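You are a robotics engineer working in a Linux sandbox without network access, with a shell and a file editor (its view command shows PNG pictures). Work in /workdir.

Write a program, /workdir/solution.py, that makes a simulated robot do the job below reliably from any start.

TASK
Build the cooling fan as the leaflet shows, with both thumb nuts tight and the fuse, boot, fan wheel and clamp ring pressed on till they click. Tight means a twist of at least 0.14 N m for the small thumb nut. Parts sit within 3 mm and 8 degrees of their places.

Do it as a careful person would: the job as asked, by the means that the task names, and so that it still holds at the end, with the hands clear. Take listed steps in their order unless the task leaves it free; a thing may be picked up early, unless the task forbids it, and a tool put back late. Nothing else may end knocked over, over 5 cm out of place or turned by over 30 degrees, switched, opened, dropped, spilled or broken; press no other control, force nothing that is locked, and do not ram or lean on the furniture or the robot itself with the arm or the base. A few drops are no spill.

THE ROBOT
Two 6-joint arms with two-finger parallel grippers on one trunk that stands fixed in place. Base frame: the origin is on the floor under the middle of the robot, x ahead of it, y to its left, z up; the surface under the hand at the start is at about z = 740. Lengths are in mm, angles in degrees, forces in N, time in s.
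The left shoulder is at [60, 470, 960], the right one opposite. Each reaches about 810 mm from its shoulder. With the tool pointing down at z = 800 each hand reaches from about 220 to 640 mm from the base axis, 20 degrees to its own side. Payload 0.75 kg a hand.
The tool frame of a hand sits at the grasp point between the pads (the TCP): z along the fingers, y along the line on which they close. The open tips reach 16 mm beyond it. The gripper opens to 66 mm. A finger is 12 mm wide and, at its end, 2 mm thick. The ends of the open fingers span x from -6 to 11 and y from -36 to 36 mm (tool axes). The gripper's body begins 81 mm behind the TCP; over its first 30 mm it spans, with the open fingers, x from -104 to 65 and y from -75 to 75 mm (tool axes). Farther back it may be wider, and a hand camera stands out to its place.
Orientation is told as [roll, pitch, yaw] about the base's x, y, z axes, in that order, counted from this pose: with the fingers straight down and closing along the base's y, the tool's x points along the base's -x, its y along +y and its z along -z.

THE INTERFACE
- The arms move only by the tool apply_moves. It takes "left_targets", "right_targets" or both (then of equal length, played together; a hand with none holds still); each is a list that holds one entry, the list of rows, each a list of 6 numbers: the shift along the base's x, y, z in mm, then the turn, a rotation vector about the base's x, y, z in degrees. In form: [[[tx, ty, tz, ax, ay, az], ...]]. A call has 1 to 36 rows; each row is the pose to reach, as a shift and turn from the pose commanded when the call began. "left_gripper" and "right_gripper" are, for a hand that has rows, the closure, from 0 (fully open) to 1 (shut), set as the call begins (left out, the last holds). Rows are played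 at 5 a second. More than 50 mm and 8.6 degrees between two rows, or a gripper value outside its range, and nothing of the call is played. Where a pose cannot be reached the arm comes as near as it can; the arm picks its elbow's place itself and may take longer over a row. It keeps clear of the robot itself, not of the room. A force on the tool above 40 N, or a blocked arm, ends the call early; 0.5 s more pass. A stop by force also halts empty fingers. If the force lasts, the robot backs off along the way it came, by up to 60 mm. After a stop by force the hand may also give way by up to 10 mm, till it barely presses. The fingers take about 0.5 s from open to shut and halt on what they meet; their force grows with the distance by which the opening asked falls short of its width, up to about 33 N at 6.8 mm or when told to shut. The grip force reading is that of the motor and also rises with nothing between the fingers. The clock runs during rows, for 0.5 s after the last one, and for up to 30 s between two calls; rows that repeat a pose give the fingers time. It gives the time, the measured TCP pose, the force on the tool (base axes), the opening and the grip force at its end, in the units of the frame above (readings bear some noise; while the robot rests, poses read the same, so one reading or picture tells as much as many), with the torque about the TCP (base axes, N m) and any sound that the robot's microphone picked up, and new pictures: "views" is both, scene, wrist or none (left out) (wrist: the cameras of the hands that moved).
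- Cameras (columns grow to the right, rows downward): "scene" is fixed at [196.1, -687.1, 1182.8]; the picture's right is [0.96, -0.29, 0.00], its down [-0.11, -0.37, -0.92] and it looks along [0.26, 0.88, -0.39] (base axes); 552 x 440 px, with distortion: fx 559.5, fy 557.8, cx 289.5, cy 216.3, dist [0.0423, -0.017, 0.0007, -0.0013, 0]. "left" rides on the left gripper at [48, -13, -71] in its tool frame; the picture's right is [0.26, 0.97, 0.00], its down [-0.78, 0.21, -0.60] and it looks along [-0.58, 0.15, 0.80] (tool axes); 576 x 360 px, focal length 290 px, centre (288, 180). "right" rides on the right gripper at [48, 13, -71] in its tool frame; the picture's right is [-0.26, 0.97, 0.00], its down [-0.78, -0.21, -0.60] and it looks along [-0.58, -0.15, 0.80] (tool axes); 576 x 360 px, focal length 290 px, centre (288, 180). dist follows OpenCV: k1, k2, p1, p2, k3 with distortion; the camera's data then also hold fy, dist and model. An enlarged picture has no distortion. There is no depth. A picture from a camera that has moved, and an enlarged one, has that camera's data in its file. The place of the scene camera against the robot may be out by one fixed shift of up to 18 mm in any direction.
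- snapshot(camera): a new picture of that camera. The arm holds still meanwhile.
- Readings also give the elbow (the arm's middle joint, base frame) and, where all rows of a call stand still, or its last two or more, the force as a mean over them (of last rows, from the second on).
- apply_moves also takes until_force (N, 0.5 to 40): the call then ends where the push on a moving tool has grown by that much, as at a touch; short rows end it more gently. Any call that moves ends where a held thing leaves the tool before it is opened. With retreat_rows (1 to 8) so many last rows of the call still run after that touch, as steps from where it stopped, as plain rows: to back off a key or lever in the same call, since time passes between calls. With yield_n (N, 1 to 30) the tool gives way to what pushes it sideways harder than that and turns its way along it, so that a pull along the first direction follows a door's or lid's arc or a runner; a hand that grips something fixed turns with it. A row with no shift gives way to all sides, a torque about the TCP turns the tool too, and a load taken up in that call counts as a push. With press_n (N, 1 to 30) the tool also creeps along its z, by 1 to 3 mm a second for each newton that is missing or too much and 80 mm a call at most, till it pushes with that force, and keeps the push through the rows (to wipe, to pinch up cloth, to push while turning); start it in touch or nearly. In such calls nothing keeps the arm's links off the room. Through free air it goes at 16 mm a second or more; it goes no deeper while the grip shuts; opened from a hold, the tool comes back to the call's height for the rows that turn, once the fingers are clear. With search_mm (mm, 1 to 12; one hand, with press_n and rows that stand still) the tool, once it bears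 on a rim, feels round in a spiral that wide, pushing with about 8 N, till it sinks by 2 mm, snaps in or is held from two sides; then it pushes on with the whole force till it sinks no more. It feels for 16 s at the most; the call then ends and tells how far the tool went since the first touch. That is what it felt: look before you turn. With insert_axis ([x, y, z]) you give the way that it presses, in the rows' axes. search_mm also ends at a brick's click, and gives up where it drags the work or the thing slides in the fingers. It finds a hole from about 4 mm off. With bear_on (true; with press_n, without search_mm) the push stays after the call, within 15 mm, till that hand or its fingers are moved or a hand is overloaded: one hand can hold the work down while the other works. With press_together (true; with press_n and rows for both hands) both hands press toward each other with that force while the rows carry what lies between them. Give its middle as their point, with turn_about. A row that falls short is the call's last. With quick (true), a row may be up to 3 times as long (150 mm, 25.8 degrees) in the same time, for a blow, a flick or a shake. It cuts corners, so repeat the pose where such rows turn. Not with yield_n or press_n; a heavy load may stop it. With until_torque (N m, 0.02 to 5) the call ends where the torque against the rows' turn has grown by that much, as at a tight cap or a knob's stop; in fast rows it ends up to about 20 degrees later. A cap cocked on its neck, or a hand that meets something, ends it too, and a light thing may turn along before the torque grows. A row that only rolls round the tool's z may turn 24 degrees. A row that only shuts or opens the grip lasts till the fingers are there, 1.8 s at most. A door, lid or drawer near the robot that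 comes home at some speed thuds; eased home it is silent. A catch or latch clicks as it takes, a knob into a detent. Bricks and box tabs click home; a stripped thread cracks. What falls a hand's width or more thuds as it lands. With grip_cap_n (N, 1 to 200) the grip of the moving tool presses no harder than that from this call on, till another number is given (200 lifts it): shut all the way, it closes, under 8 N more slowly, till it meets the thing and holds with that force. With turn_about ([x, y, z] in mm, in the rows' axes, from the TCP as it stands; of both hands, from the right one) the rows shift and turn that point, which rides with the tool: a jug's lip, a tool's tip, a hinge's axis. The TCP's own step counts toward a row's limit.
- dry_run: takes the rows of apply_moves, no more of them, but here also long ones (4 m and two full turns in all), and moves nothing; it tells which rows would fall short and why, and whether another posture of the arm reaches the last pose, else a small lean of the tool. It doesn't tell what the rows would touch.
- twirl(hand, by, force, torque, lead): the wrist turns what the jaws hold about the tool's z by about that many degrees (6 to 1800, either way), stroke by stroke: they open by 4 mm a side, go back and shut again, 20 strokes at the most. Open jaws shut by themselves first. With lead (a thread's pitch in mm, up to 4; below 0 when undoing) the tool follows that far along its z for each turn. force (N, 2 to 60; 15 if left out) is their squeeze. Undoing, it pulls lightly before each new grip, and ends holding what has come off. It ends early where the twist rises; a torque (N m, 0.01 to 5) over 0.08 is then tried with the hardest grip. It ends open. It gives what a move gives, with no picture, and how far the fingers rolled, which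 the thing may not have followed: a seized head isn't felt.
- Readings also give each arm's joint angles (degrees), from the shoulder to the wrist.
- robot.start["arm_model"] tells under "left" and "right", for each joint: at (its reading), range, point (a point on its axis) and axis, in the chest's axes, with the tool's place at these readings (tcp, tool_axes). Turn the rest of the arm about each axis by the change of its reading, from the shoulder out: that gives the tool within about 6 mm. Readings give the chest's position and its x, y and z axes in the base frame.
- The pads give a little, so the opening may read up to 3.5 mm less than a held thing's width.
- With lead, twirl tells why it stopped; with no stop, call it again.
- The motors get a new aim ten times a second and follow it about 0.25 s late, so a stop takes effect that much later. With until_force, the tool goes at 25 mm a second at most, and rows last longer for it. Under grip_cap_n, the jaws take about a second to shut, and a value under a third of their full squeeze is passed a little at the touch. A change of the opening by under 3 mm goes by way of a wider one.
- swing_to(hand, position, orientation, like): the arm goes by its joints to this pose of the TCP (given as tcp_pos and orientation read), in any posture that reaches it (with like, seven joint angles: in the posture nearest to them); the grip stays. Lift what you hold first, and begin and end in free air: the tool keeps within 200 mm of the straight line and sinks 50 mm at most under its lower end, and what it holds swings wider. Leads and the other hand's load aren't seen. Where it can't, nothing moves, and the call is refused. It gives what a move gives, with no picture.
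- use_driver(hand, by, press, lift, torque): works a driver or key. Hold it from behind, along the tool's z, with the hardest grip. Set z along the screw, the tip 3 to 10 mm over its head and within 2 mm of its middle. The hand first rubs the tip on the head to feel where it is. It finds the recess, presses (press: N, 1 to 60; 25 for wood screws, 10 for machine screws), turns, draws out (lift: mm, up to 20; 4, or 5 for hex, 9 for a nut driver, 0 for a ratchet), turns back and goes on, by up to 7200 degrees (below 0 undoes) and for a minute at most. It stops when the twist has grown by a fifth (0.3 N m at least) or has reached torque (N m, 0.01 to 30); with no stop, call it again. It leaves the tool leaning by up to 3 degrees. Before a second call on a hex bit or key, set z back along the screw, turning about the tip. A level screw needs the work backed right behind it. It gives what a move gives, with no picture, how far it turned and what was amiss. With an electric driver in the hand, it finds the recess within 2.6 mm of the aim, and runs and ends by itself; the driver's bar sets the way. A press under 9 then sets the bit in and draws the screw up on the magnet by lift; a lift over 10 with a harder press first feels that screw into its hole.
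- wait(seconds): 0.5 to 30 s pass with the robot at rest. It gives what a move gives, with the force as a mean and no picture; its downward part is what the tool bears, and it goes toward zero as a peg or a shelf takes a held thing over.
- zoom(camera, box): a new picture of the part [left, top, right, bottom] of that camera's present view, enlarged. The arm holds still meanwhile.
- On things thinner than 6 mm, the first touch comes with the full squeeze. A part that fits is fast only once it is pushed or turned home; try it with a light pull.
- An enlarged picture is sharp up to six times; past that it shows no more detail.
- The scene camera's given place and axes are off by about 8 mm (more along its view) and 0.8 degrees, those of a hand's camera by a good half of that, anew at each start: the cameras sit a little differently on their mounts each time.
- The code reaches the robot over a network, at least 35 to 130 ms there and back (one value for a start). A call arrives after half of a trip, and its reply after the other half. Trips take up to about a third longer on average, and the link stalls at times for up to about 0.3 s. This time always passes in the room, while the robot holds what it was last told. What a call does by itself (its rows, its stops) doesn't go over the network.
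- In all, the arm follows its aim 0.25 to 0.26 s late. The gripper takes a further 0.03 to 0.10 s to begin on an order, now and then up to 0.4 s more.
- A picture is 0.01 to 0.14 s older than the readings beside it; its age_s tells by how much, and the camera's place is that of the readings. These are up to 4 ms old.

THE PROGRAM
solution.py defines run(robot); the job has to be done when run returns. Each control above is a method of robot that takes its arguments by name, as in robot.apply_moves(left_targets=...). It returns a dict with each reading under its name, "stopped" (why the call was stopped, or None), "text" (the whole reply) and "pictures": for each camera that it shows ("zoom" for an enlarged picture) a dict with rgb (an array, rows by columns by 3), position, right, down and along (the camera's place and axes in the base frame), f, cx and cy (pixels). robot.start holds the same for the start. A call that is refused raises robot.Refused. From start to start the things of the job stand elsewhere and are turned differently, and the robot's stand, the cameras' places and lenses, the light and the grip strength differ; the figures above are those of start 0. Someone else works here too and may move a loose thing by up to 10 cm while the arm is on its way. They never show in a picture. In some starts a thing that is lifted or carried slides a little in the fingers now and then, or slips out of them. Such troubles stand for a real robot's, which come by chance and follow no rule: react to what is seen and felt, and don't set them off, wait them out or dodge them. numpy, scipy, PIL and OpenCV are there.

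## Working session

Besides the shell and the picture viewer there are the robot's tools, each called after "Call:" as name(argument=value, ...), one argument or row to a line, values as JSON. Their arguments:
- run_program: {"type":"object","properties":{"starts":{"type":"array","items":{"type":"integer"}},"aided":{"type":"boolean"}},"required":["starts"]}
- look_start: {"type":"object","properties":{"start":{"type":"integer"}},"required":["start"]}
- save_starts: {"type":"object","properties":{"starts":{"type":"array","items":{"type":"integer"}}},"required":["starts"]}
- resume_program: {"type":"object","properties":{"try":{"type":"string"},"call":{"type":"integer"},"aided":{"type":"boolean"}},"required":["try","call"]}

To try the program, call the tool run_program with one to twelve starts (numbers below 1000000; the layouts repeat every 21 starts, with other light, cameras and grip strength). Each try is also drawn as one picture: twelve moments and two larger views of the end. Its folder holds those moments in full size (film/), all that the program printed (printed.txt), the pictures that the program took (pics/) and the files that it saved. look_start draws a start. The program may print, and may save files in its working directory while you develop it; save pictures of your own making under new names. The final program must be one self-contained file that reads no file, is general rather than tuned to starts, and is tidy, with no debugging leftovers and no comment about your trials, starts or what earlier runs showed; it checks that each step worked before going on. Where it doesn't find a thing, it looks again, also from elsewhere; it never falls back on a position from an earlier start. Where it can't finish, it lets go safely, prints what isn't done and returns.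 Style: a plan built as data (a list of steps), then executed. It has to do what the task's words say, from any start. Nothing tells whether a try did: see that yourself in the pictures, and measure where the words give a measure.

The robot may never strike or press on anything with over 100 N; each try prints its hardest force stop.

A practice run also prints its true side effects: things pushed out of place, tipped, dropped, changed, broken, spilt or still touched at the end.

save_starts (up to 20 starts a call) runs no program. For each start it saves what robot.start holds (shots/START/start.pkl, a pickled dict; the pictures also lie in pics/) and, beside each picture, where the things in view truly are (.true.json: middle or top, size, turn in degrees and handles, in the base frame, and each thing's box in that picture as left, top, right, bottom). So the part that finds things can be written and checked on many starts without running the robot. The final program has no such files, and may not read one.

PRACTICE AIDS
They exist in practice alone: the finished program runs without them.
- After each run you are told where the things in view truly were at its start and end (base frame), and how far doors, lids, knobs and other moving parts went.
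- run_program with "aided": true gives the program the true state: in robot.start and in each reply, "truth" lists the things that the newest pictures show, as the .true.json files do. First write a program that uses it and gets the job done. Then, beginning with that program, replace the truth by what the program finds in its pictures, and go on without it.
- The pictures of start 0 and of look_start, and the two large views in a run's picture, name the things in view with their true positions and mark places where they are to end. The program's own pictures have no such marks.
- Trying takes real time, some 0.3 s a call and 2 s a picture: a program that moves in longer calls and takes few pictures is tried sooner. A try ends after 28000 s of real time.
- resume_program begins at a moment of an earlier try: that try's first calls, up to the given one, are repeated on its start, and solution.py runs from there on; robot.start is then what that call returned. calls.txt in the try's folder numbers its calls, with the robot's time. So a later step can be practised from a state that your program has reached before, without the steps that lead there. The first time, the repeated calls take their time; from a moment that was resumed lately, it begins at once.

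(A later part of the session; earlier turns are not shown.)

```bash
cd /workdir; cat src/35_hand.py src/40_vision.py src/50_arm.py
```

```text
# ---------------------------------------------------------------------------
# The robot's hand, in the tool frame, and the arm's kinematics
# ---------------------------------------------------------------------------

FULL_WIDTH = 66.0
FINGERTIP = np.array([3.5, 0.0, 15.8])
INNER_SLOPE = 0.1
TOOL_DOWN = turn(0, 180, 0)


def finger_section(width, side, back):
    """The four corners of a finger, so many mm behind its tip."""
    xs = -1.5 - 0.36 * back, 8.55 + 0.195 * back
    ys = width / 2 + INNER_SLOPE * back, width / 2 + min(1.4 + 0.453 * back, 21 + INNER_SLOPE * back)
    return np.array([(xs[i], side * ys[j], FINGERTIP[2] - back) for i, j in ((0, 0), (1, 0), (1, 1), (0, 1))])


def finger(width, side):
    tip, middle, root = (finger_section(width, side, back) for back in (0, 42, 55))
    faces = [unit(np.cross(middle[i] - tip[i], middle[(i + 1) % 4] - tip[i])) * side for i in range(4)]
    window = np.array([2.3, side * (width / 2 + INNER_SLOPE * 17.7), FINGERTIP[2] - 17.7])
    edges = [line(tip[i], middle[i], faces[i - 1], faces[i]) for i in range(4)]
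    edges += [line(tip[i], tip[i + 1], faces[i], UP) for i in (0, 2)]
    edges += [line(window, window + 24 * np.array([slope, side * INNER_SLOPE, -1]), faces[0], faces[0] + (0.01, 0, 0))
              for slope in (-0.36, 0.195)]
    return replace(hull([*tip, *root], slack=0.2), edges=np.vstack(edges))


def knuckle(width, side):
    profile = (-20, -39), (19, -39), (27, -46), (30, -52), (29, -61), (24, -81), (-18, -81), (-26, -58)
    return hull([(x, y, z) for x, z in profile for y in finger_section(width, side, FINGERTIP[2] - z)[1:3, 1]])


def box_hull(xs, ys, zs):
    return hull(list(itertools.product(xs, ys, zs)))


@functools.lru_cache(maxsize=256)
def hand_shape(width, camera_y):
    return Shape(
        *[make(width, side) for make in (finger, knuckle) for side in SIDES],
        box_hull((-16, 22), (-76, 76), (-112, -78)),
        box_hull((20, 66), (camera_y - 11, camera_y + 11), (-94, -65)),
        box_hull((-105, -25), (-24, 24), (-150, -98)),
        box_hull((-34, 34), (-36, 36), (-230, -90)))


UPPER_ARM, ELBOW_OFFSET, FOREARM, HAND_LENGTH = 305.85, 11.227, 300.0, 199.65


def forward(joints):
    """The tool's pose as seen from the shoulder."""
    waist, shoulder, elbow, roll, pitch, twist = joints
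    return (turn(0, 0, waist) @ turn(0, shoulder + ELBOW_OFFSET, 0) @ shift(0, 0, UPPER_ARM)
            @ turn(0, elbow - ELBOW_OFFSET, 0) @ shift(0, 0, FOREARM)
            @ turn(0, 0, roll) @ turn(0, pitch, 0) @ turn(0, 0, twist) @ shift(0, 0, HAND_LENGTH))


def inverse(poses):
    """The joint angles for tool poses seen from the shoulder; the elbow comes out straight where they are too far."""
    x, y, z = np.moveaxis(poses[..., :3, 3] - HAND_LENGTH * poses[..., :3, 2], -1, 0)
    bend = np.arccos(np.clip((x * x + y * y + z * z - UPPER_ARM ** 2 - FOREARM ** 2) / (2 * UPPER_ARM * FOREARM), -1, 1))
    waist = np.arctan2(y, x)
    lean = np.arctan2(np.hypot(x, y), z) - np.arctan2(FOREARM * np.sin(bend), UPPER_ARM + FOREARM * np.cos(bend))
    forearm = Rotation.from_euler("ZY", np.stack([waist, lean + bend], -1)).as_matrix()
    wrist = np.swapaxes(forearm, -1, -2) @ poses[..., :3, :3]
    angles = [waist, lean, bend, np.arctan2(wrist[..., 1, 2], wrist[..., 0, 2]),
              np.arccos(np.clip(wrist[..., 2, 2], -1, 1)), np.arctan2(wrist[..., 2, 1], -wrist[..., 2, 0])]
    return np.degrees(np.stack(angles, -1)) + (0, -ELBOW_OFFSET, ELBOW_OFFSET, 0, 0, 0)


def joint_rates(joints, point):
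    """How a pose that rides with the tool shifts and turns, per degree of each joint."""
    here = forward(joints) @ point
    return np.array([difference(forward(joints + step) @ point, here) for step in 0.01 * np.eye(6)]).T / 0.01


# ---------------------------------------------------------------------------
# Fitting the models to the edges in pictures
# ---------------------------------------------------------------------------

BLACK_LEVEL = 45.0


class Picture:
    """A picture, with the pose of its camera and the solids that may hide things in it."""

    def __init__(self, raw, camera, screens=()):
        self.rgb = np.ascontiguousarray(raw["rgb"], np.uint8)
        self.focal = float(raw["f"])
        self.centre = np.array([raw["cx"], raw["cy"]], float) - 0.5
        self.size = np.array(self.rgb.shape[1::-1])
        self.camera = camera
        self.screens = list(screens)
        self.smooth = cv2.GaussianBlur(self.rgb.astype(np.float32), (0, 0), 0.8)
        self.fields = {}

    @property
    def eye(self):
        return self.camera[:3, 3]

    def project(self, points):
        local = apply(inv(self.camera), points)
        return local[..., :2] / np.maximum(local[..., 2:], 1e-3) * self.focal + self.centre

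    def scale(self, point):
        """Pixels per mm at a point."""
        return self.focal / max((point - self.eye) @ self.camera[:3, 2], 20.0)

    def rays(self, pixels):
        flat = (np.asarray(pixels, float) - self.centre) / self.focal
        return flat @ self.camera[:3, :2].T + self.camera[:3, 2]

    def on_level(self, pixels, z):
        rays = self.rays(pixels)
        return self.eye + rays * (z - self.eye[2]) / np.minimum(rays[..., 2:], -1e-3)

    def holds(self, pixels, margin=3):
        return ((pixels > margin) & (pixels < self.size - 1 - margin)).all(-1)

    def shows(self, points, screens=()):
        """Which points are in the picture and behind no screen."""
        shows = self.holds(self.project(points))
        for shape, pose in [*self.screens, *screens]:
            back = inv(pose)
            shows[shows] = ~shape.hides(apply(back, points[shows]), apply(back, self.eye))
        return shows

    def colours(self, points):
        pixels = np.clip(self.project(points).round().astype(int), 0, self.size - 1)
        return self.rgb[pixels[:, 1], pixels[:, 0]].astype(float)

    def edge_field(self, shrink):
        """Edge strength times the doubled and fourfold edge direction, in a shrunk copy."""
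        if shrink not in self.fields:
            small = cv2.resize(self.smooth, None, fx=1 / shrink, fy=1 / shrink, interpolation=cv2.INTER_AREA)
            small = 100 * np.log(small + BLACK_LEVEL)
            small = small - 0.7 * cv2.GaussianBlur(small, (0, 0), 2.5)
            gx, gy = (cv2.Scharr(small, cv2.CV_32F, *order) / 32 for order in ((1, 0), (0, 1)))
            cos, sin = (gx * gx - gy * gy).sum(2), (2 * gx * gy).sum(2)
            power = np.hypot(cos, sin) + 1e-6
            strength = power / (power + max(1.5, 8 * np.percentile(power[::3, ::3], 40)))
            cos, sin = cos / power, sin / power
            layers = np.dstack([cos, sin, 0.6 * (cos * cos - sin * sin), 1.2 * cos * sin]) * strength[..., None]
            self.fields[shrink] = cv2.GaussianBlur(layers.astype(np.float32), (0, 0), 0.9)
        return self.fields[shrink]


@dataclass
class Trace:
    """The visible edge points of a model in one picture."""
    index: np.ndarray
    points: np.ndarray
    pixels: np.ndarray
    normals: np.ndarray
    spans: np.ndarray
    contour: np.ndarray
    share: float


def trace(shape, pose, picture, screens=(), stride=1, screened=True):
    points, tangents, lengths, contour, shows = shape.outline(apply(inv(pose), picture.eye), stride)
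    whole = max(lengths[shows].sum(), 1e-6)
    if screened:
        shows[shows] = picture.shows(apply(pose, points[shows]), screens)
    points, steps = points[shows], tangents[shows] * lengths[shows, None]
    pixels = picture.project(apply(pose, points))
    along = (picture.project(apply(pose, points + 0.1 * steps)) - pixels) * 10
    return Trace(np.flatnonzero(shows), points, pixels, unit(along[:, ::-1] * (1, -1)),
                 np.linalg.norm(along, axis=1), contour[shows], lengths[shows].sum() / whole)


def edges_near(picture, drawn, reach, keep=4):
    """For each traced point, the offsets and strengths of the clearest edges along its normal."""
    offsets = np.arange(-reach - 2, reach + 3, dtype=np.float32)
    along = drawn.normals[:, ::-1] * (1, -1) * np.clip(drawn.spans, 2, 12)[:, None]
    grid = (drawn.pixels[None, :, None] + drawn.normals[None, :, None] * offsets[:, None]
            + along[None, :, None] * np.linspace(-0.4, 0.4, 5)[:, None, None, None]).astype(np.float32)
    strips = cv2.remap(picture.smooth, grid.reshape(-1, len(offsets), 2), None, cv2.INTER_LINEAR,
                       borderMode=cv2.BORDER_REPLICATE).reshape(5, -1, len(offsets), 3)
    profile = strips.mean(0)
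    slope = np.linalg.norm(profile[:, 2:] - profile[:, :-2], axis=2) / 2
    before, peak, after = slope[:, :-2], slope[:, 1:-1], slope[:, 2:]
    gain = 100 / (profile[:, 2:-2].mean(2) + BLACK_LEVEL)
    contrast = peak * gain
    skew = gain * np.linalg.norm(strips[4] - strips[0], axis=2)[:, 2:-2] / (0.8 * np.linalg.norm(along, axis=1)[:, None] + 1e-6)
    floor = max(1.6, 3.0 * np.percentile(contrast, 25)) if reach > 5 else 2.0
    strength = np.where((peak >= before) & (peak > after), contrast ** 2 / (contrast ** 2 + floor ** 2 + 3 * skew ** 2), 0)
    strength *= (contrast / (contrast.max(1, keepdims=True) + 1e-6)) ** 0.3
    where = offsets[2:-2] + np.clip(0.5 * (after - before) / np.maximum(2 * peak - before - after, 1e-6), -1, 1)
    best = np.argsort(-strength, axis=1)[:, :keep]
    return np.take_along_axis(where, best, 1), np.take_along_axis(strength, best, 1)


def pixel_rates(picture, pose, drawn):
    """How far each traced point has moved along its normal, and its rate for a nudge of the pose."""
    points = apply(pose, drawn.points)
    local = apply(inv(picture.camera), points)
    flat = local[:, :2] / local[:, 2:]
    pull = np.c_[drawn.normals, -(drawn.normals * flat).sum(1)] * picture.focal / local[:, 2:] @ picture.camera[:3, :3].T
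    moved = ((flat * picture.focal + picture.centre - drawn.pixels) * drawn.normals).sum(1)
    return moved, np.c_[pull, np.radians(np.cross(points - pose[:3, 3], pull))]


def sureness(mm, degrees, axes=None):
    """The information matrix of a pose that is known to within so many mm and degrees."""
    information = np.diag(1 / np.r_[np.ones(3) * mm, np.ones(3) * degrees] ** 2)
    if axes is None:
        return information
    both = np.kron(np.eye(2), axes[:3, :3])
    return both @ information @ both.T


@dataclass
class Fit:
    """A fitted pose: score is the share of the visible edges that were found, share that of the edges in view."""
    pose: np.ndarray
    score: float = 0.0
    share: float = 0.0
    information: np.ndarray = None


def refine(shape, pose, pictures, prior, slop=2.0, screens=(), anchor=None, stride=1):
    """Pull the model onto the edges within about slop mm; prior tells how well anchor is known."""
    anchor = pose if anchor is None else anchor
    fit = Fit(pose, information=prior)
    for blur in (slop, max(slop / 3, 0.25), 0.12):
        views = []
        for picture in pictures:
            drawn = trace(shape, pose, picture, screens, stride)
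            if len(drawn.points) >= 6:
                scale = picture.scale(apply(pose, drawn.points.mean(0)))
                reach = int(np.clip(2 * blur * scale, 4, 48))
                views.append((picture, drawn, scale, *edges_near(picture, drawn, reach)))
        if not views:
            return Fit(pose, information=prior)
        for ease in (0.8, 0.6, 0.45, 0.33, 0.25):
            information, pull = prior.copy(), prior @ difference(anchor, pose)
            found = total = 1e-9
            for picture, drawn, scale, where, strength in views:
                moved, rates = pixel_rates(picture, pose, drawn)
                noise = np.hypot(0.6, 0.1 * scale)
                misses = where - moved[:, None]
                odds = strength ** 2 * np.exp(-0.5 * misses ** 2 / (noise ** 2 + (blur * ease * scale) ** 2))
                worth = np.minimum(drawn.spans / 6, 1) * np.where(drawn.contour, 1, 0.5)
                weights = worth * odds.sum(1) / (odds.sum(1) + 0.15) / noise ** 2
                information += (rates.T * weights) @ rates
                pull += (rates.T * weights) @ ((odds * misses).sum(1) / (odds.sum(1) + 1e-9))
                found += worth @ (strength * np.exp(-0.5 * (misses / np.hypot(1.0, 0.25 * scale)) ** 2)).max(1)
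                total += worth.sum()
            pose = nudged(pose, np.linalg.solve(information, pull))
        fit = Fit(pose, found / max(total, 2.0), max(view[1].share for view in views), information)
    return fit


def slide(shape, poses, picture, reach, grain, screens=(), stride=1, screened=True):
    """Slide each pose across the picture by up to reach mm to where its edges match best.

    The match is made at about grain mm a pixel. Gives (match, pose) pairs, the best first.
    """
    results = []
    scale = picture.scale(poses[0][:3, 3])
    shrink = 2 ** (max(0, round(2 * np.log2(scale * grain))) / 2)
    layers = picture.edge_field(shrink)
    margin = int(reach * scale / shrink) + 2
    for pose in poses:
        drawn = trace(shape, pose, picture, screens, stride, screened)
        near = picture.holds(drawn.pixels, -margin * shrink)
        if near.sum() < 6:
            continue
        cells = ((drawn.pixels[near] + 0.5) / shrink).astype(int)
        low, high = cells.min(0), cells.max(0) + 1
        angle = 2 * np.arctan2(drawn.normals[near, 1], drawn.normals[near, 0])
        worth = (drawn.spans * np.where(drawn.contour, 1, 0.6))[near]
        stamp = np.zeros((*(high - low)[::-1], 4), np.float32)
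        np.add.at(stamp, tuple((cells - low).T[::-1]),
                  np.c_[np.cos(angle), np.sin(angle), np.cos(2 * angle), np.sin(2 * angle)] * worth[:, None] / worth.sum())
        window = cv2.warpAffine(layers, np.c_[np.eye(2), margin - low], tuple(map(int, high - low + 2 * margin)),
                                flags=cv2.INTER_NEAREST)
        _, match, _, best = cv2.minMaxLoc(cv2.matchTemplate(window, stamp, cv2.TM_CCORR))
        step = (np.array(best) - margin) * shrink / picture.scale(apply(pose, drawn.points[near].mean(0)))
        results.append((match, shift(picture.camera[:3, :2] @ step) @ pose))
    return sorted(results, key=lambda result: -result[0])


# ---------------------------------------------------------------------------
# An arm: its sag and friction, the error of its readings, its camera
# ---------------------------------------------------------------------------

JOINT_LOW = np.array([-110, -45, 27, -165, 8, -172])
JOINT_HIGH = np.array([110, 70, 160, 165, 120, 172])
USUAL_FRICTION = np.array([0.16, 0.8, 0.42, 0.2, 0.25, 0.25])
USUAL_SAG = np.array([0, 1.1, 0.5, 0, 0, 0])

# The error of the readings: joint offsets, shoulder shift, flex, tool offset, and a rest that holds only nearby.
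OFFSETS, STAND, FLEX, TOOL, NEARBY = slice(0, 6), slice(6, 9), 9, slice(10, 16), slice(16, 22)
ERROR_SPREAD = np.r_[1, 0.8, 1.5, 2.5, 2.5, 2.5, 12, 12, 6, 0.8, [0.5] * 3, [0.3] * 3, [0.7] * 3, [0.2] * 3]


class Trouble(Exception):
    """Something didn't go as planned."""


def joint_margin(joints):
    """How many degrees the joints are inside their working range."""
    return np.minimum(joints - JOINT_LOW, JOINT_HIGH - joints).min(-1)


def leaning(azimuth, lean):
    """The tool's axes with the fingers leaning from straight down toward an azimuth, closing across it."""
    return turn(0, 0, azimuth) @ turn(0, -lean, 0) @ TOOL_DOWN


def outreach(joints):
    """How far the wrist is out, from -1 at the shoulder to 0 at the usual working distance."""
    upper, lower = np.radians(joints[..., 1] + ELBOW_OFFSET), np.radians(joints[..., 1] + joints[..., 2])
    return (UPPER_ARM * np.sin(upper) + FOREARM * np.sin(lower)) / 520 - 1


def carried(offset):
    """Turns the nudge of a pose into that of a pose which rides with it, so far off."""
    matrix = np.eye(6)
    matrix[:3, 3:] = np.radians(np.cross(np.eye(3), offset)).T
    return matrix


def line_to(start, goal, stride, ease=True):
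    """Poses along the straight way, about stride mm apart and closer toward the end."""
    step = difference(goal, start)
    count = int(np.ceil(max(norm(step[:3]), 5 * norm(step[3:]), 0.1) / stride * (1.5 if ease else 1)))
    return [nudged(start, step * (1 - (1 - k / count) ** (1.5 if ease else 1))) for k in range(1, count + 1)]


class Arm:
    def __init__(self, robot, name):
        side = 1 if name == "left" else -1
        self.robot, self.name, self.side = robot, name, side
        self.stand = shift(60, 470 * side, 960)
        self.shoulder = self.stand
        self.mount = placed(turn(0, 0, -90 - 14.8 * side) @ turn(36.63, 0, 0) @ turn(0, 0, 180), (48, -13 * side, -71))
        self.error, self.doubt = np.zeros(22), np.diag(ERROR_SPREAD ** 2.0)
        self.friction, self.slack = USUAL_FRICTION, np.zeros(6)
        self.part = self.held = None
        self.read(robot.start)
        self.ordered = self.joints - USUAL_SAG
        self.order_is_known = False

    def read(self, reply):
        pose = shift(reply[f"{self.name}_tcp_pos"])
        pose[:3, :3] = Rotation.from_euler("xyz", reply[f"{self.name}_orientation"], degrees=True).as_matrix()
        self.joints = inverse(inv(self.stand) @ pose @ TOOL_DOWN)
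        self.width = float(reply[f"{self.name}_gripper_width"])
        self.force = np.array(reply[f"{self.name}_wrist_force"], float)
        self.torque = np.array(reply[f"{self.name}_torque"], float)
        self.reply = reply

    # Where the hand truly is

    def pose_at(self, joints, error=None):
        error = self.error if error is None else error
        true = joints + error[OFFSETS] + np.eye(6)[1] * error[FLEX] * outreach(joints)
        return nudged(shift(error[STAND]) @ self.shoulder @ forward(true) @ nudged(np.eye(4), error[TOOL]), error[NEARBY])

    def joints_for(self, poses):
        poses, nearby = np.array(poses), self.error[NEARBY]
        poses[..., :3, 3] -= nearby[:3]
        poses[..., :3, :3] = turn(-nearby[3:])[:3, :3] @ poses[..., :3, :3]
        true = inverse(inv(shift(self.error[STAND]) @ self.shoulder) @ poses @ inv(nudged(np.eye(4), self.error[TOOL])))
        joints = true - self.error[OFFSETS]
        joints[..., 1] -= self.error[FLEX] * outreach(joints)
        return joints

    @property
    def pose(self):
        return self.pose_at(self.joints)

    def shape(self, width=None):
        return hand_shape(round(self.width if width is None else width, 1), -13 * self.side)

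    def error_rates(self):
        here = self.pose
        return np.array([difference(self.pose_at(self.joints, self.error + step), here)
                         for step in 0.01 * np.eye(len(self.error))]).T / 0.01

    def pose_doubt(self):
        rates = self.error_rates()
        return rates @ self.doubt @ rates.T

    def learn(self, seen, noise):
        """Take in that the hand was seen at a pose, with that covariance."""
        before = self.error
        for _ in range(2):
            rates = self.error_rates()
            gain = self.doubt @ rates.T @ np.linalg.inv(rates @ self.doubt @ rates.T + noise)
            self.error = before + gain @ (difference(seen, self.pose) + rates @ (self.error - before))
        self.doubt = self.doubt - gain @ rates @ self.doubt
        self.doubt = (self.doubt + self.doubt.T) / 2

    def forget(self, travel):
        keep = np.ones(len(self.error))
        keep[NEARBY] = np.exp(-travel / 150)
        self.error = self.error * keep
        self.doubt = self.doubt * np.outer(keep, keep) + np.diag((1 - keep ** 2 + 3e-7 * travel) * ERROR_SPREAD ** 2)

    # Moving

    def send(self, orders, width=None, **options):
        """Order a row of joint angles, and an opening."""
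        if width is not None:
            options[f"{self.name}_gripper"] = float(np.clip(1 - width / FULL_WIDTH, 0, 1))
        rows, last = [], self.ordered
        for order in np.clip(orders, JOINT_LOW - 5, JOINT_HIGH + 3):
            step = difference(forward(order), forward(last))
            count = int(max(norm(step[:3]) / 46, norm(step[3:]) / 8.2)) + 1
            rows += list(np.linspace(last, order, count + 1)[1:])
            last = order
        for first in range(0, len(rows), 36):
            origin, before, batch = forward(self.ordered), forward(self.joints), rows[first:first + 36]
            options[f"{self.name}_targets"] = [[difference(forward(row), origin).tolist() for row in batch]]
            self.read(self.robot.apply_moves(**options))
            self.ordered = batch[-1]
            self.forget(norm(difference(forward(self.joints), before) * (1, 1, 1, 3, 3, 3)) + 1)
            if self.reply["stopped"] or "out of reach" in self.reply["text"]:
                self.ordered, self.slack, self.order_is_known = self.joints - USUAL_SAG, np.zeros(6), False
                raise Trouble(f"the {self.name} arm was stopped: {self.reply['stopped'] or 'out of reach'}")

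    def follow(self, path, width=None, touching=False, **options):
        """Lead the joints along a path, with each order ahead of its joint by the friction."""
        start, last, slack, orders = self.joints, self.joints, self.slack, []
        lag = self.ordered - self.joints - self.slack
        for joints in path:
            slack = np.clip(slack, -self.friction, self.friction)
            slack += (np.sign(joints - last) * self.friction - slack) * np.clip(abs(joints - last) / 0.08, 0, 0.9)
            orders.append(joints + lag + slack - USUAL_SAG * (outreach(joints) - outreach(start)))
            last = joints
        self.send(orders, width, **options)
        self.slack = slack + last - self.joints
        if not touching:
            self.slack = np.where(abs(self.joints - start) > 0.3, slack, np.clip(self.slack, -self.friction, self.friction))

    def trace(self, poses, width=None, touching=False, **options):
        self.follow(self.joints_for(poses), width, touching, **options)

    def glide(self, goal, stride=12.0, width=None, touching=False):
        self.trace(line_to(self.pose, goal, stride), width, touching)

    def settle(self, goal, point, within, tries=4, weights=(1, 1, 0.35, 0.45, 0.45, 0.45)):
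        """Bring a frame that rides with the tool to where it is when the tool is at the goal. Gives the miss."""
        for attempt in range(tries + 1):
            miss = difference(goal @ point, self.pose @ point) * weights
            if norm(miss) < within or attempt == tries:
                return norm(miss)
            rates = np.kron(np.eye(2), self.shoulder[:3, :3]) @ joint_rates(self.joints, point) * np.c_[list(weights)]
            damping = np.diag([2.0, 3.0, 2.0, 0.2, 0.3, 0.15]) ** 2 / (1 + norm(miss) / 2)
            self.follow([self.joints + np.linalg.solve(rates.T @ rates + damping, rates.T @ miss)])

    def grip(self, width, rows=1, **options):
        """Set the opening and leave the orders as they are."""
        start = self.joints
        self.send([self.ordered] * rows, width, **options)
        self.slack = self.slack + start - self.joints

    def swing_to(self, joints):
        """Go through free air to joint angles, by a move that also fixes what is ordered."""
        pose = self.stand @ forward(joints)
        orientation = Rotation.from_matrix((pose @ TOOL_DOWN)[:3, :3]).as_euler("xyz", degrees=True)
        self.read(self.robot.swing_to(hand=self.name, position=pose[:3, 3].tolist(), orientation=orientation.tolist(),
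                                      like=self.reply[f"{self.name}_joint angles"]))
        self.ordered, self.order_is_known = joints, True
        self.slack = np.clip(joints + USUAL_SAG * (1 + outreach(joints)) - self.joints, -self.friction, self.friction)
        self.forget(100)

    def feel_friction(self):
        """Rock all joints to and fro and see how far they trail."""
        middle, lags = self.ordered, []
        for way in (1, -1, 1, -1, 1):
            self.send(np.linspace(self.ordered, middle + way * (USUAL_FRICTION + 0.9), 4)[1:])
            lags.append(way * (self.ordered - self.joints))
        self.friction = np.clip(0.7 * np.mean(lags[1:], 0) + 0.3 * USUAL_FRICTION, 0.5 * USUAL_FRICTION, 2 * USUAL_FRICTION)
        self.slack = self.friction.copy()
```

```bash
cd /workdir; cat dev/lib.py dev/cal1.py; cat show_true.py mont.py; ls runs; tail -60 runs/011*/solution.py | head -80
```

```text
import glob,sys,pickle,time,os
sys.path.insert(0,'/workdir/dev')
import types
_m=types.ModuleType('sol'); sys.modules['sol']=_m
for _f in sorted(glob.glob('/workdir/src/*.py')): exec(compile(open(_f).read(),_f,'exec'),_m.__dict__)
globals().update({k:v for k,v in _m.__dict__.items() if not k.startswith('__')})
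from views import grid,zooms
np.set_printoptions(precision=2,suppress=True,linewidth=200)
def rawcam(raw):
    T=np.eye(4); M=np.array([raw['right'],raw['down'],raw['along']]).T
    U,_,V=np.linalg.svd(M); T[:3,:3]=U@V; T[:3,3]=raw['position']; return T
def draw(pic,items,crop=None,up=1,gamma=1):
    im=(255*(pic.rgb/255.)**gamma).astype(np.uint8)
    if up!=1: im=cv2.resize(im,None,fx=up,fy=up,interpolation=cv2.INTER_CUBIC)
    px=None
    for it in items:
        sh,pose=it[:2]; col=it[2] if len(it)>2 else (255,0,255)
        d=trace(sh,pose,pic,it[3] if len(it)>3 else ())
        P=(d.pixels+.5)*up-.5
        if px is None and len(P): px=P
        for p in P: cv2.circle(im,(int(p[0]*16),int(p[1]*16)),10,col,-1,cv2.LINE_AA,4)
    if crop and px is not None:
        c=((px.min(0)+px.max(0))/2); im=cv2.getRectSubPix(im,crop,(float(int(c[0]))+.5,float(int(c[1]))+.5))
    return im
def fitparams(make,P,free,views,prior,rounds=4,slop=1.0,pri=3.0,verbose=True,anchored=False):
    """views: list of [pose,[pictures]]"""
    P=dict(P)
    for it in range(rounds):
        sl=max(slop*0.55**it,.2)
        S=make(**P); D=[make(**{**P,k:P[k]+1e-5}) for k in free]
        n=len(free); H=np.eye(n)/pri**2; g=np.zeros(n); sc=[]
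        for v in views:
            f=refine(S,v[0],v[1],prior,slop=max(sl,.5),anchor=v[2] if anchored else None); v[0]=f.pose; sc.append(f.score)
            A=np.zeros((6+n,6+n)); A[:6,:6]=prior; b=np.zeros(6+n)
            if anchored: b[:6]=prior@difference(v[2],v[0])
            for pic in v[1]:
                d=trace(S,v[0],pic)
                if len(d.points)<6: continue
                s=pic.scale(apply(v[0],d.points.mean(0))); wh,st=edges_near(pic,d,int(np.clip(3*sl*s,4,40)))
                _,J=pixel_rates(pic,v[0],d); eye=apply(inv(v[0]),pic.eye)
                K=np.array([((Dk.outline(eye)[0][d.index]-d.points)@v[0][:3,:3].T*J[:,:3]).sum(1)/1e-5 for Dk in D]).T
                J=np.c_[J,K]; noise=np.hypot(.6,.1*s)
                o=st**2*np.exp(-.5*wh**2/(noise**2+(sl*s)**2)); w=np.minimum(d.spans/6,1)*np.where(d.contour,1,.5)*o.sum(1)/(o.sum(1)+.15)/noise**2
                A+=(J.T*w)@J; b+=(J.T*w)@((o*wh).sum(1)/(o.sum(1)+1e-9))
            M=A[6:,:6]@np.linalg.inv(A[:6,:6]); H+=A[6:,6:]-M@A[:6,6:]; g+=b[6:]-M@b[:6]
        dp=np.linalg.solve(H,g)
        for k,x in zip(free,dp): P[k]+=x
    sd=np.sqrt(np.diag(np.linalg.inv(H)))
    if verbose: print('scores',np.array(sc)); print(', '.join('%s=%.3f(%.2f)'%(k,P[k],s) for k,s in zip(free,sd)))
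    return P
def runlog(run): return pickle.load(open(f'/workdir/runs/{run}/log.pkl','rb'))
import json
def truths(s):
    out=[]
    for k in range(s%21,40,21):
      for f in glob.glob(f'/workdir/shots/{k}/pics/*.true.json'):
        d=json.load(open(f)); d=d if isinstance(d,list) else d.get('things',d)
        for t in d:
            if not any(o['name']==t['name'] and norm(np.subtract(o['centre'],t['centre']))<8 for o in out): out.append(t)
    return out
from lib import *
from kin import rpy2R
MOUNT={h:placed(turn(0,0,a)@turn(36.63,0,0)@turn(0,0,180),(48,y,-71)) for h,a,y in(('left',-104.8,-13),('right',-75.2,13))}
SHP={'left':shift(60,470,960),'right':shift(60,-470,960)}
def readpose(r,h):
    T=np.eye(4); T[:3,:3]=rpy2R(r[h+'_orientation']); T[:3,3]=r[h+'_tcp_pos']; return T
def maskdraw(pic,im,S,T):
    u,v=np.meshgrid(np.arange(0,576,2),np.arange(0,360,2)); P=pic.eye+pic.rays(np.c_[u.ravel(),v.ravel()])*300
    m=S.hides(apply(inv(T),P),apply(inv(T),pic.eye)).reshape(u.shape).astype(np.uint8)
    cs,_=cv2.findContours(cv2.resize(m,(576,360)),cv2.RETR_LIST,cv2.CHAIN_APPROX_NONE); cv2.drawContours(im,cs,-1,(0,255,0),1); return im
KIT=Shape(*BASE.pieces,*BOARD.pieces)
if __name__=='__main__':
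  out={};ims=[]
  for s in (0,5,8,2):
    R=runlog(f'010_start{s}'); F=[t for t in R['start']['truth'] if t['name']=='fan bracket'][0]['centre']; F=shift(F[0],F[1],752)
    for h in MOUNT:
        L=[l for l in R['log'] if h in l['reply'].get('pictures',{})]; hp=[]
        for l in L[:4]:
            S=hand_shape(l['reply'][h+'_gripper_width'],999); pic=Picture(l['reply']['pictures'][h],MOUNT[h])
            r=slide(S,[shift(pic.camera[:3,2]*d) for d in range(-18,19,3)],pic,10,.8)
            f=max([refine(S,p,[pic],sureness(4,.3),anchor=np.eye(4),slop=1.5) for m,p in r[:2]],key=lambda f:f.score)
            if s in(0,5): print(s,h,l['reply'][h+'_gripper_width'],difference(f.pose,np.eye(4)),round(f.score,2))
            hp.append(difference(f.pose,np.eye(4)))
            if s==0: ims.append(maskdraw(pic,draw(pic,[(S,f.pose)],gamma=.55),S,f.pose))
        M=inv(nudged(np.eye(4),np.mean([hp[0],hp[1],hp[3]],0)))@MOUNT[h]; D=[]
        for l in L[4:]:
            T=readpose(l['reply'],h); pic=Picture(l['reply']['pictures'][h],T@M,[(hand_shape(65.9,999),T)])
            r=slide(BASE,[shift(pic.camera[:3,2]*d)@F@turn(0,0,a) for d in(-15,0,15) for a in (-5,0,5)],pic,50,2.5)
            fs=[refine(BASE,p,[pic],sureness(20,5),slop=5) for m,p in r[:2]]; f=max(fs,key=lambda f:f.score)
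            f=refine(KIT,f.pose,[pic],sureness(20,5),slop=4); f=refine(KIT,f.pose,[pic],sureness(20,5),slop=2)
            c=l['cmd'][h]; C=np.eye(4); C[:3,:3]=c[1]; C[:3,3]=c[0]
            D.append(dict(read=inv(SHP[h])@T,true=inv(SHP[h])@F@inv(f.pose)@T,score=f.score,cmd=inv(SHP[h])@C,pic=l['reply']['pictures'][h],cam=inv(f.pose)@T@M,info=f.information,F=inv(SHP[h])@F,seen=inv(SHP[h])@f.pose))
            if s==0 and len(D)<3: ims.append(draw(pic,[(BASE,f.pose),(BOARD,f.pose)]))
        out[s,h]=D
  pickle.dump(out,open('/workdir/dev/cal.pkl','wb')); grid(ims,3,'/tmp/a.png')
import json,sys,glob
for s in sys.argv[1:]:
    seen={}
    for c in ['scene','left','right']:
        d=json.load(open(f'shots/{s}/pics/000_{c}.true.json'))
        for t in d['things']:
            seen.setdefault((t['name'],tuple(t['centre'])),(t,[]))[1].append(c[0])
    print('start',s)
    for k,(t,c) in seen.items():
        print('  %-24s'%t['name'],t['centre'],t['size'],t['yaw'],t['tilt'],t['foot_top_z'],''.join(c),{a:b for a,b in t.items() if a not in('name','centre','size','yaw','tilt','foot_top_z','box')} or '')
import sys
from PIL import Image, ImageDraw
def mont(files,out,cols=3,w=None,labels=True):
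    ims=[Image.open(f).convert('RGB') for f in files]
    if w: ims=[i.resize((w,int(i.height*w/i.width)),Image.LANCZOS) for i in ims]
    W=max(i.width for i in ims);H=max(i.height for i in ims)
    rows=(len(ims)+cols-1)//cols
    M=Image.new('RGB',(W*cols,H*rows))
    d=ImageDraw.Draw(M)
    for k,i in enumerate(ims):
        M.paste(i,(W*(k%cols),H*(k//cols)))
        if labels: d.text((W*(k%cols)+2,H*(k//cols)+2),'/'.join(files[k].split('/')[-3:]).replace('/pics','').replace('.png','')[-40:],fill=(255,0,255))
    M.save(out)
if __name__=='__main__':
    mont(sys.argv[4:],sys.argv[1],int(sys.argv[2]),int(sys.argv[3]) or None)
003_start0
004_start0
005_start0
005_start8
006_start1
006_start2
007_start0
007_start1
007_start11
007_start9
008_start0
008_start2
009_start0
009_start2
010_start0
010_start2
010_start5
010_start8
011_start0
011_start15
012_start15tail: option used in invalid context -- 6
```

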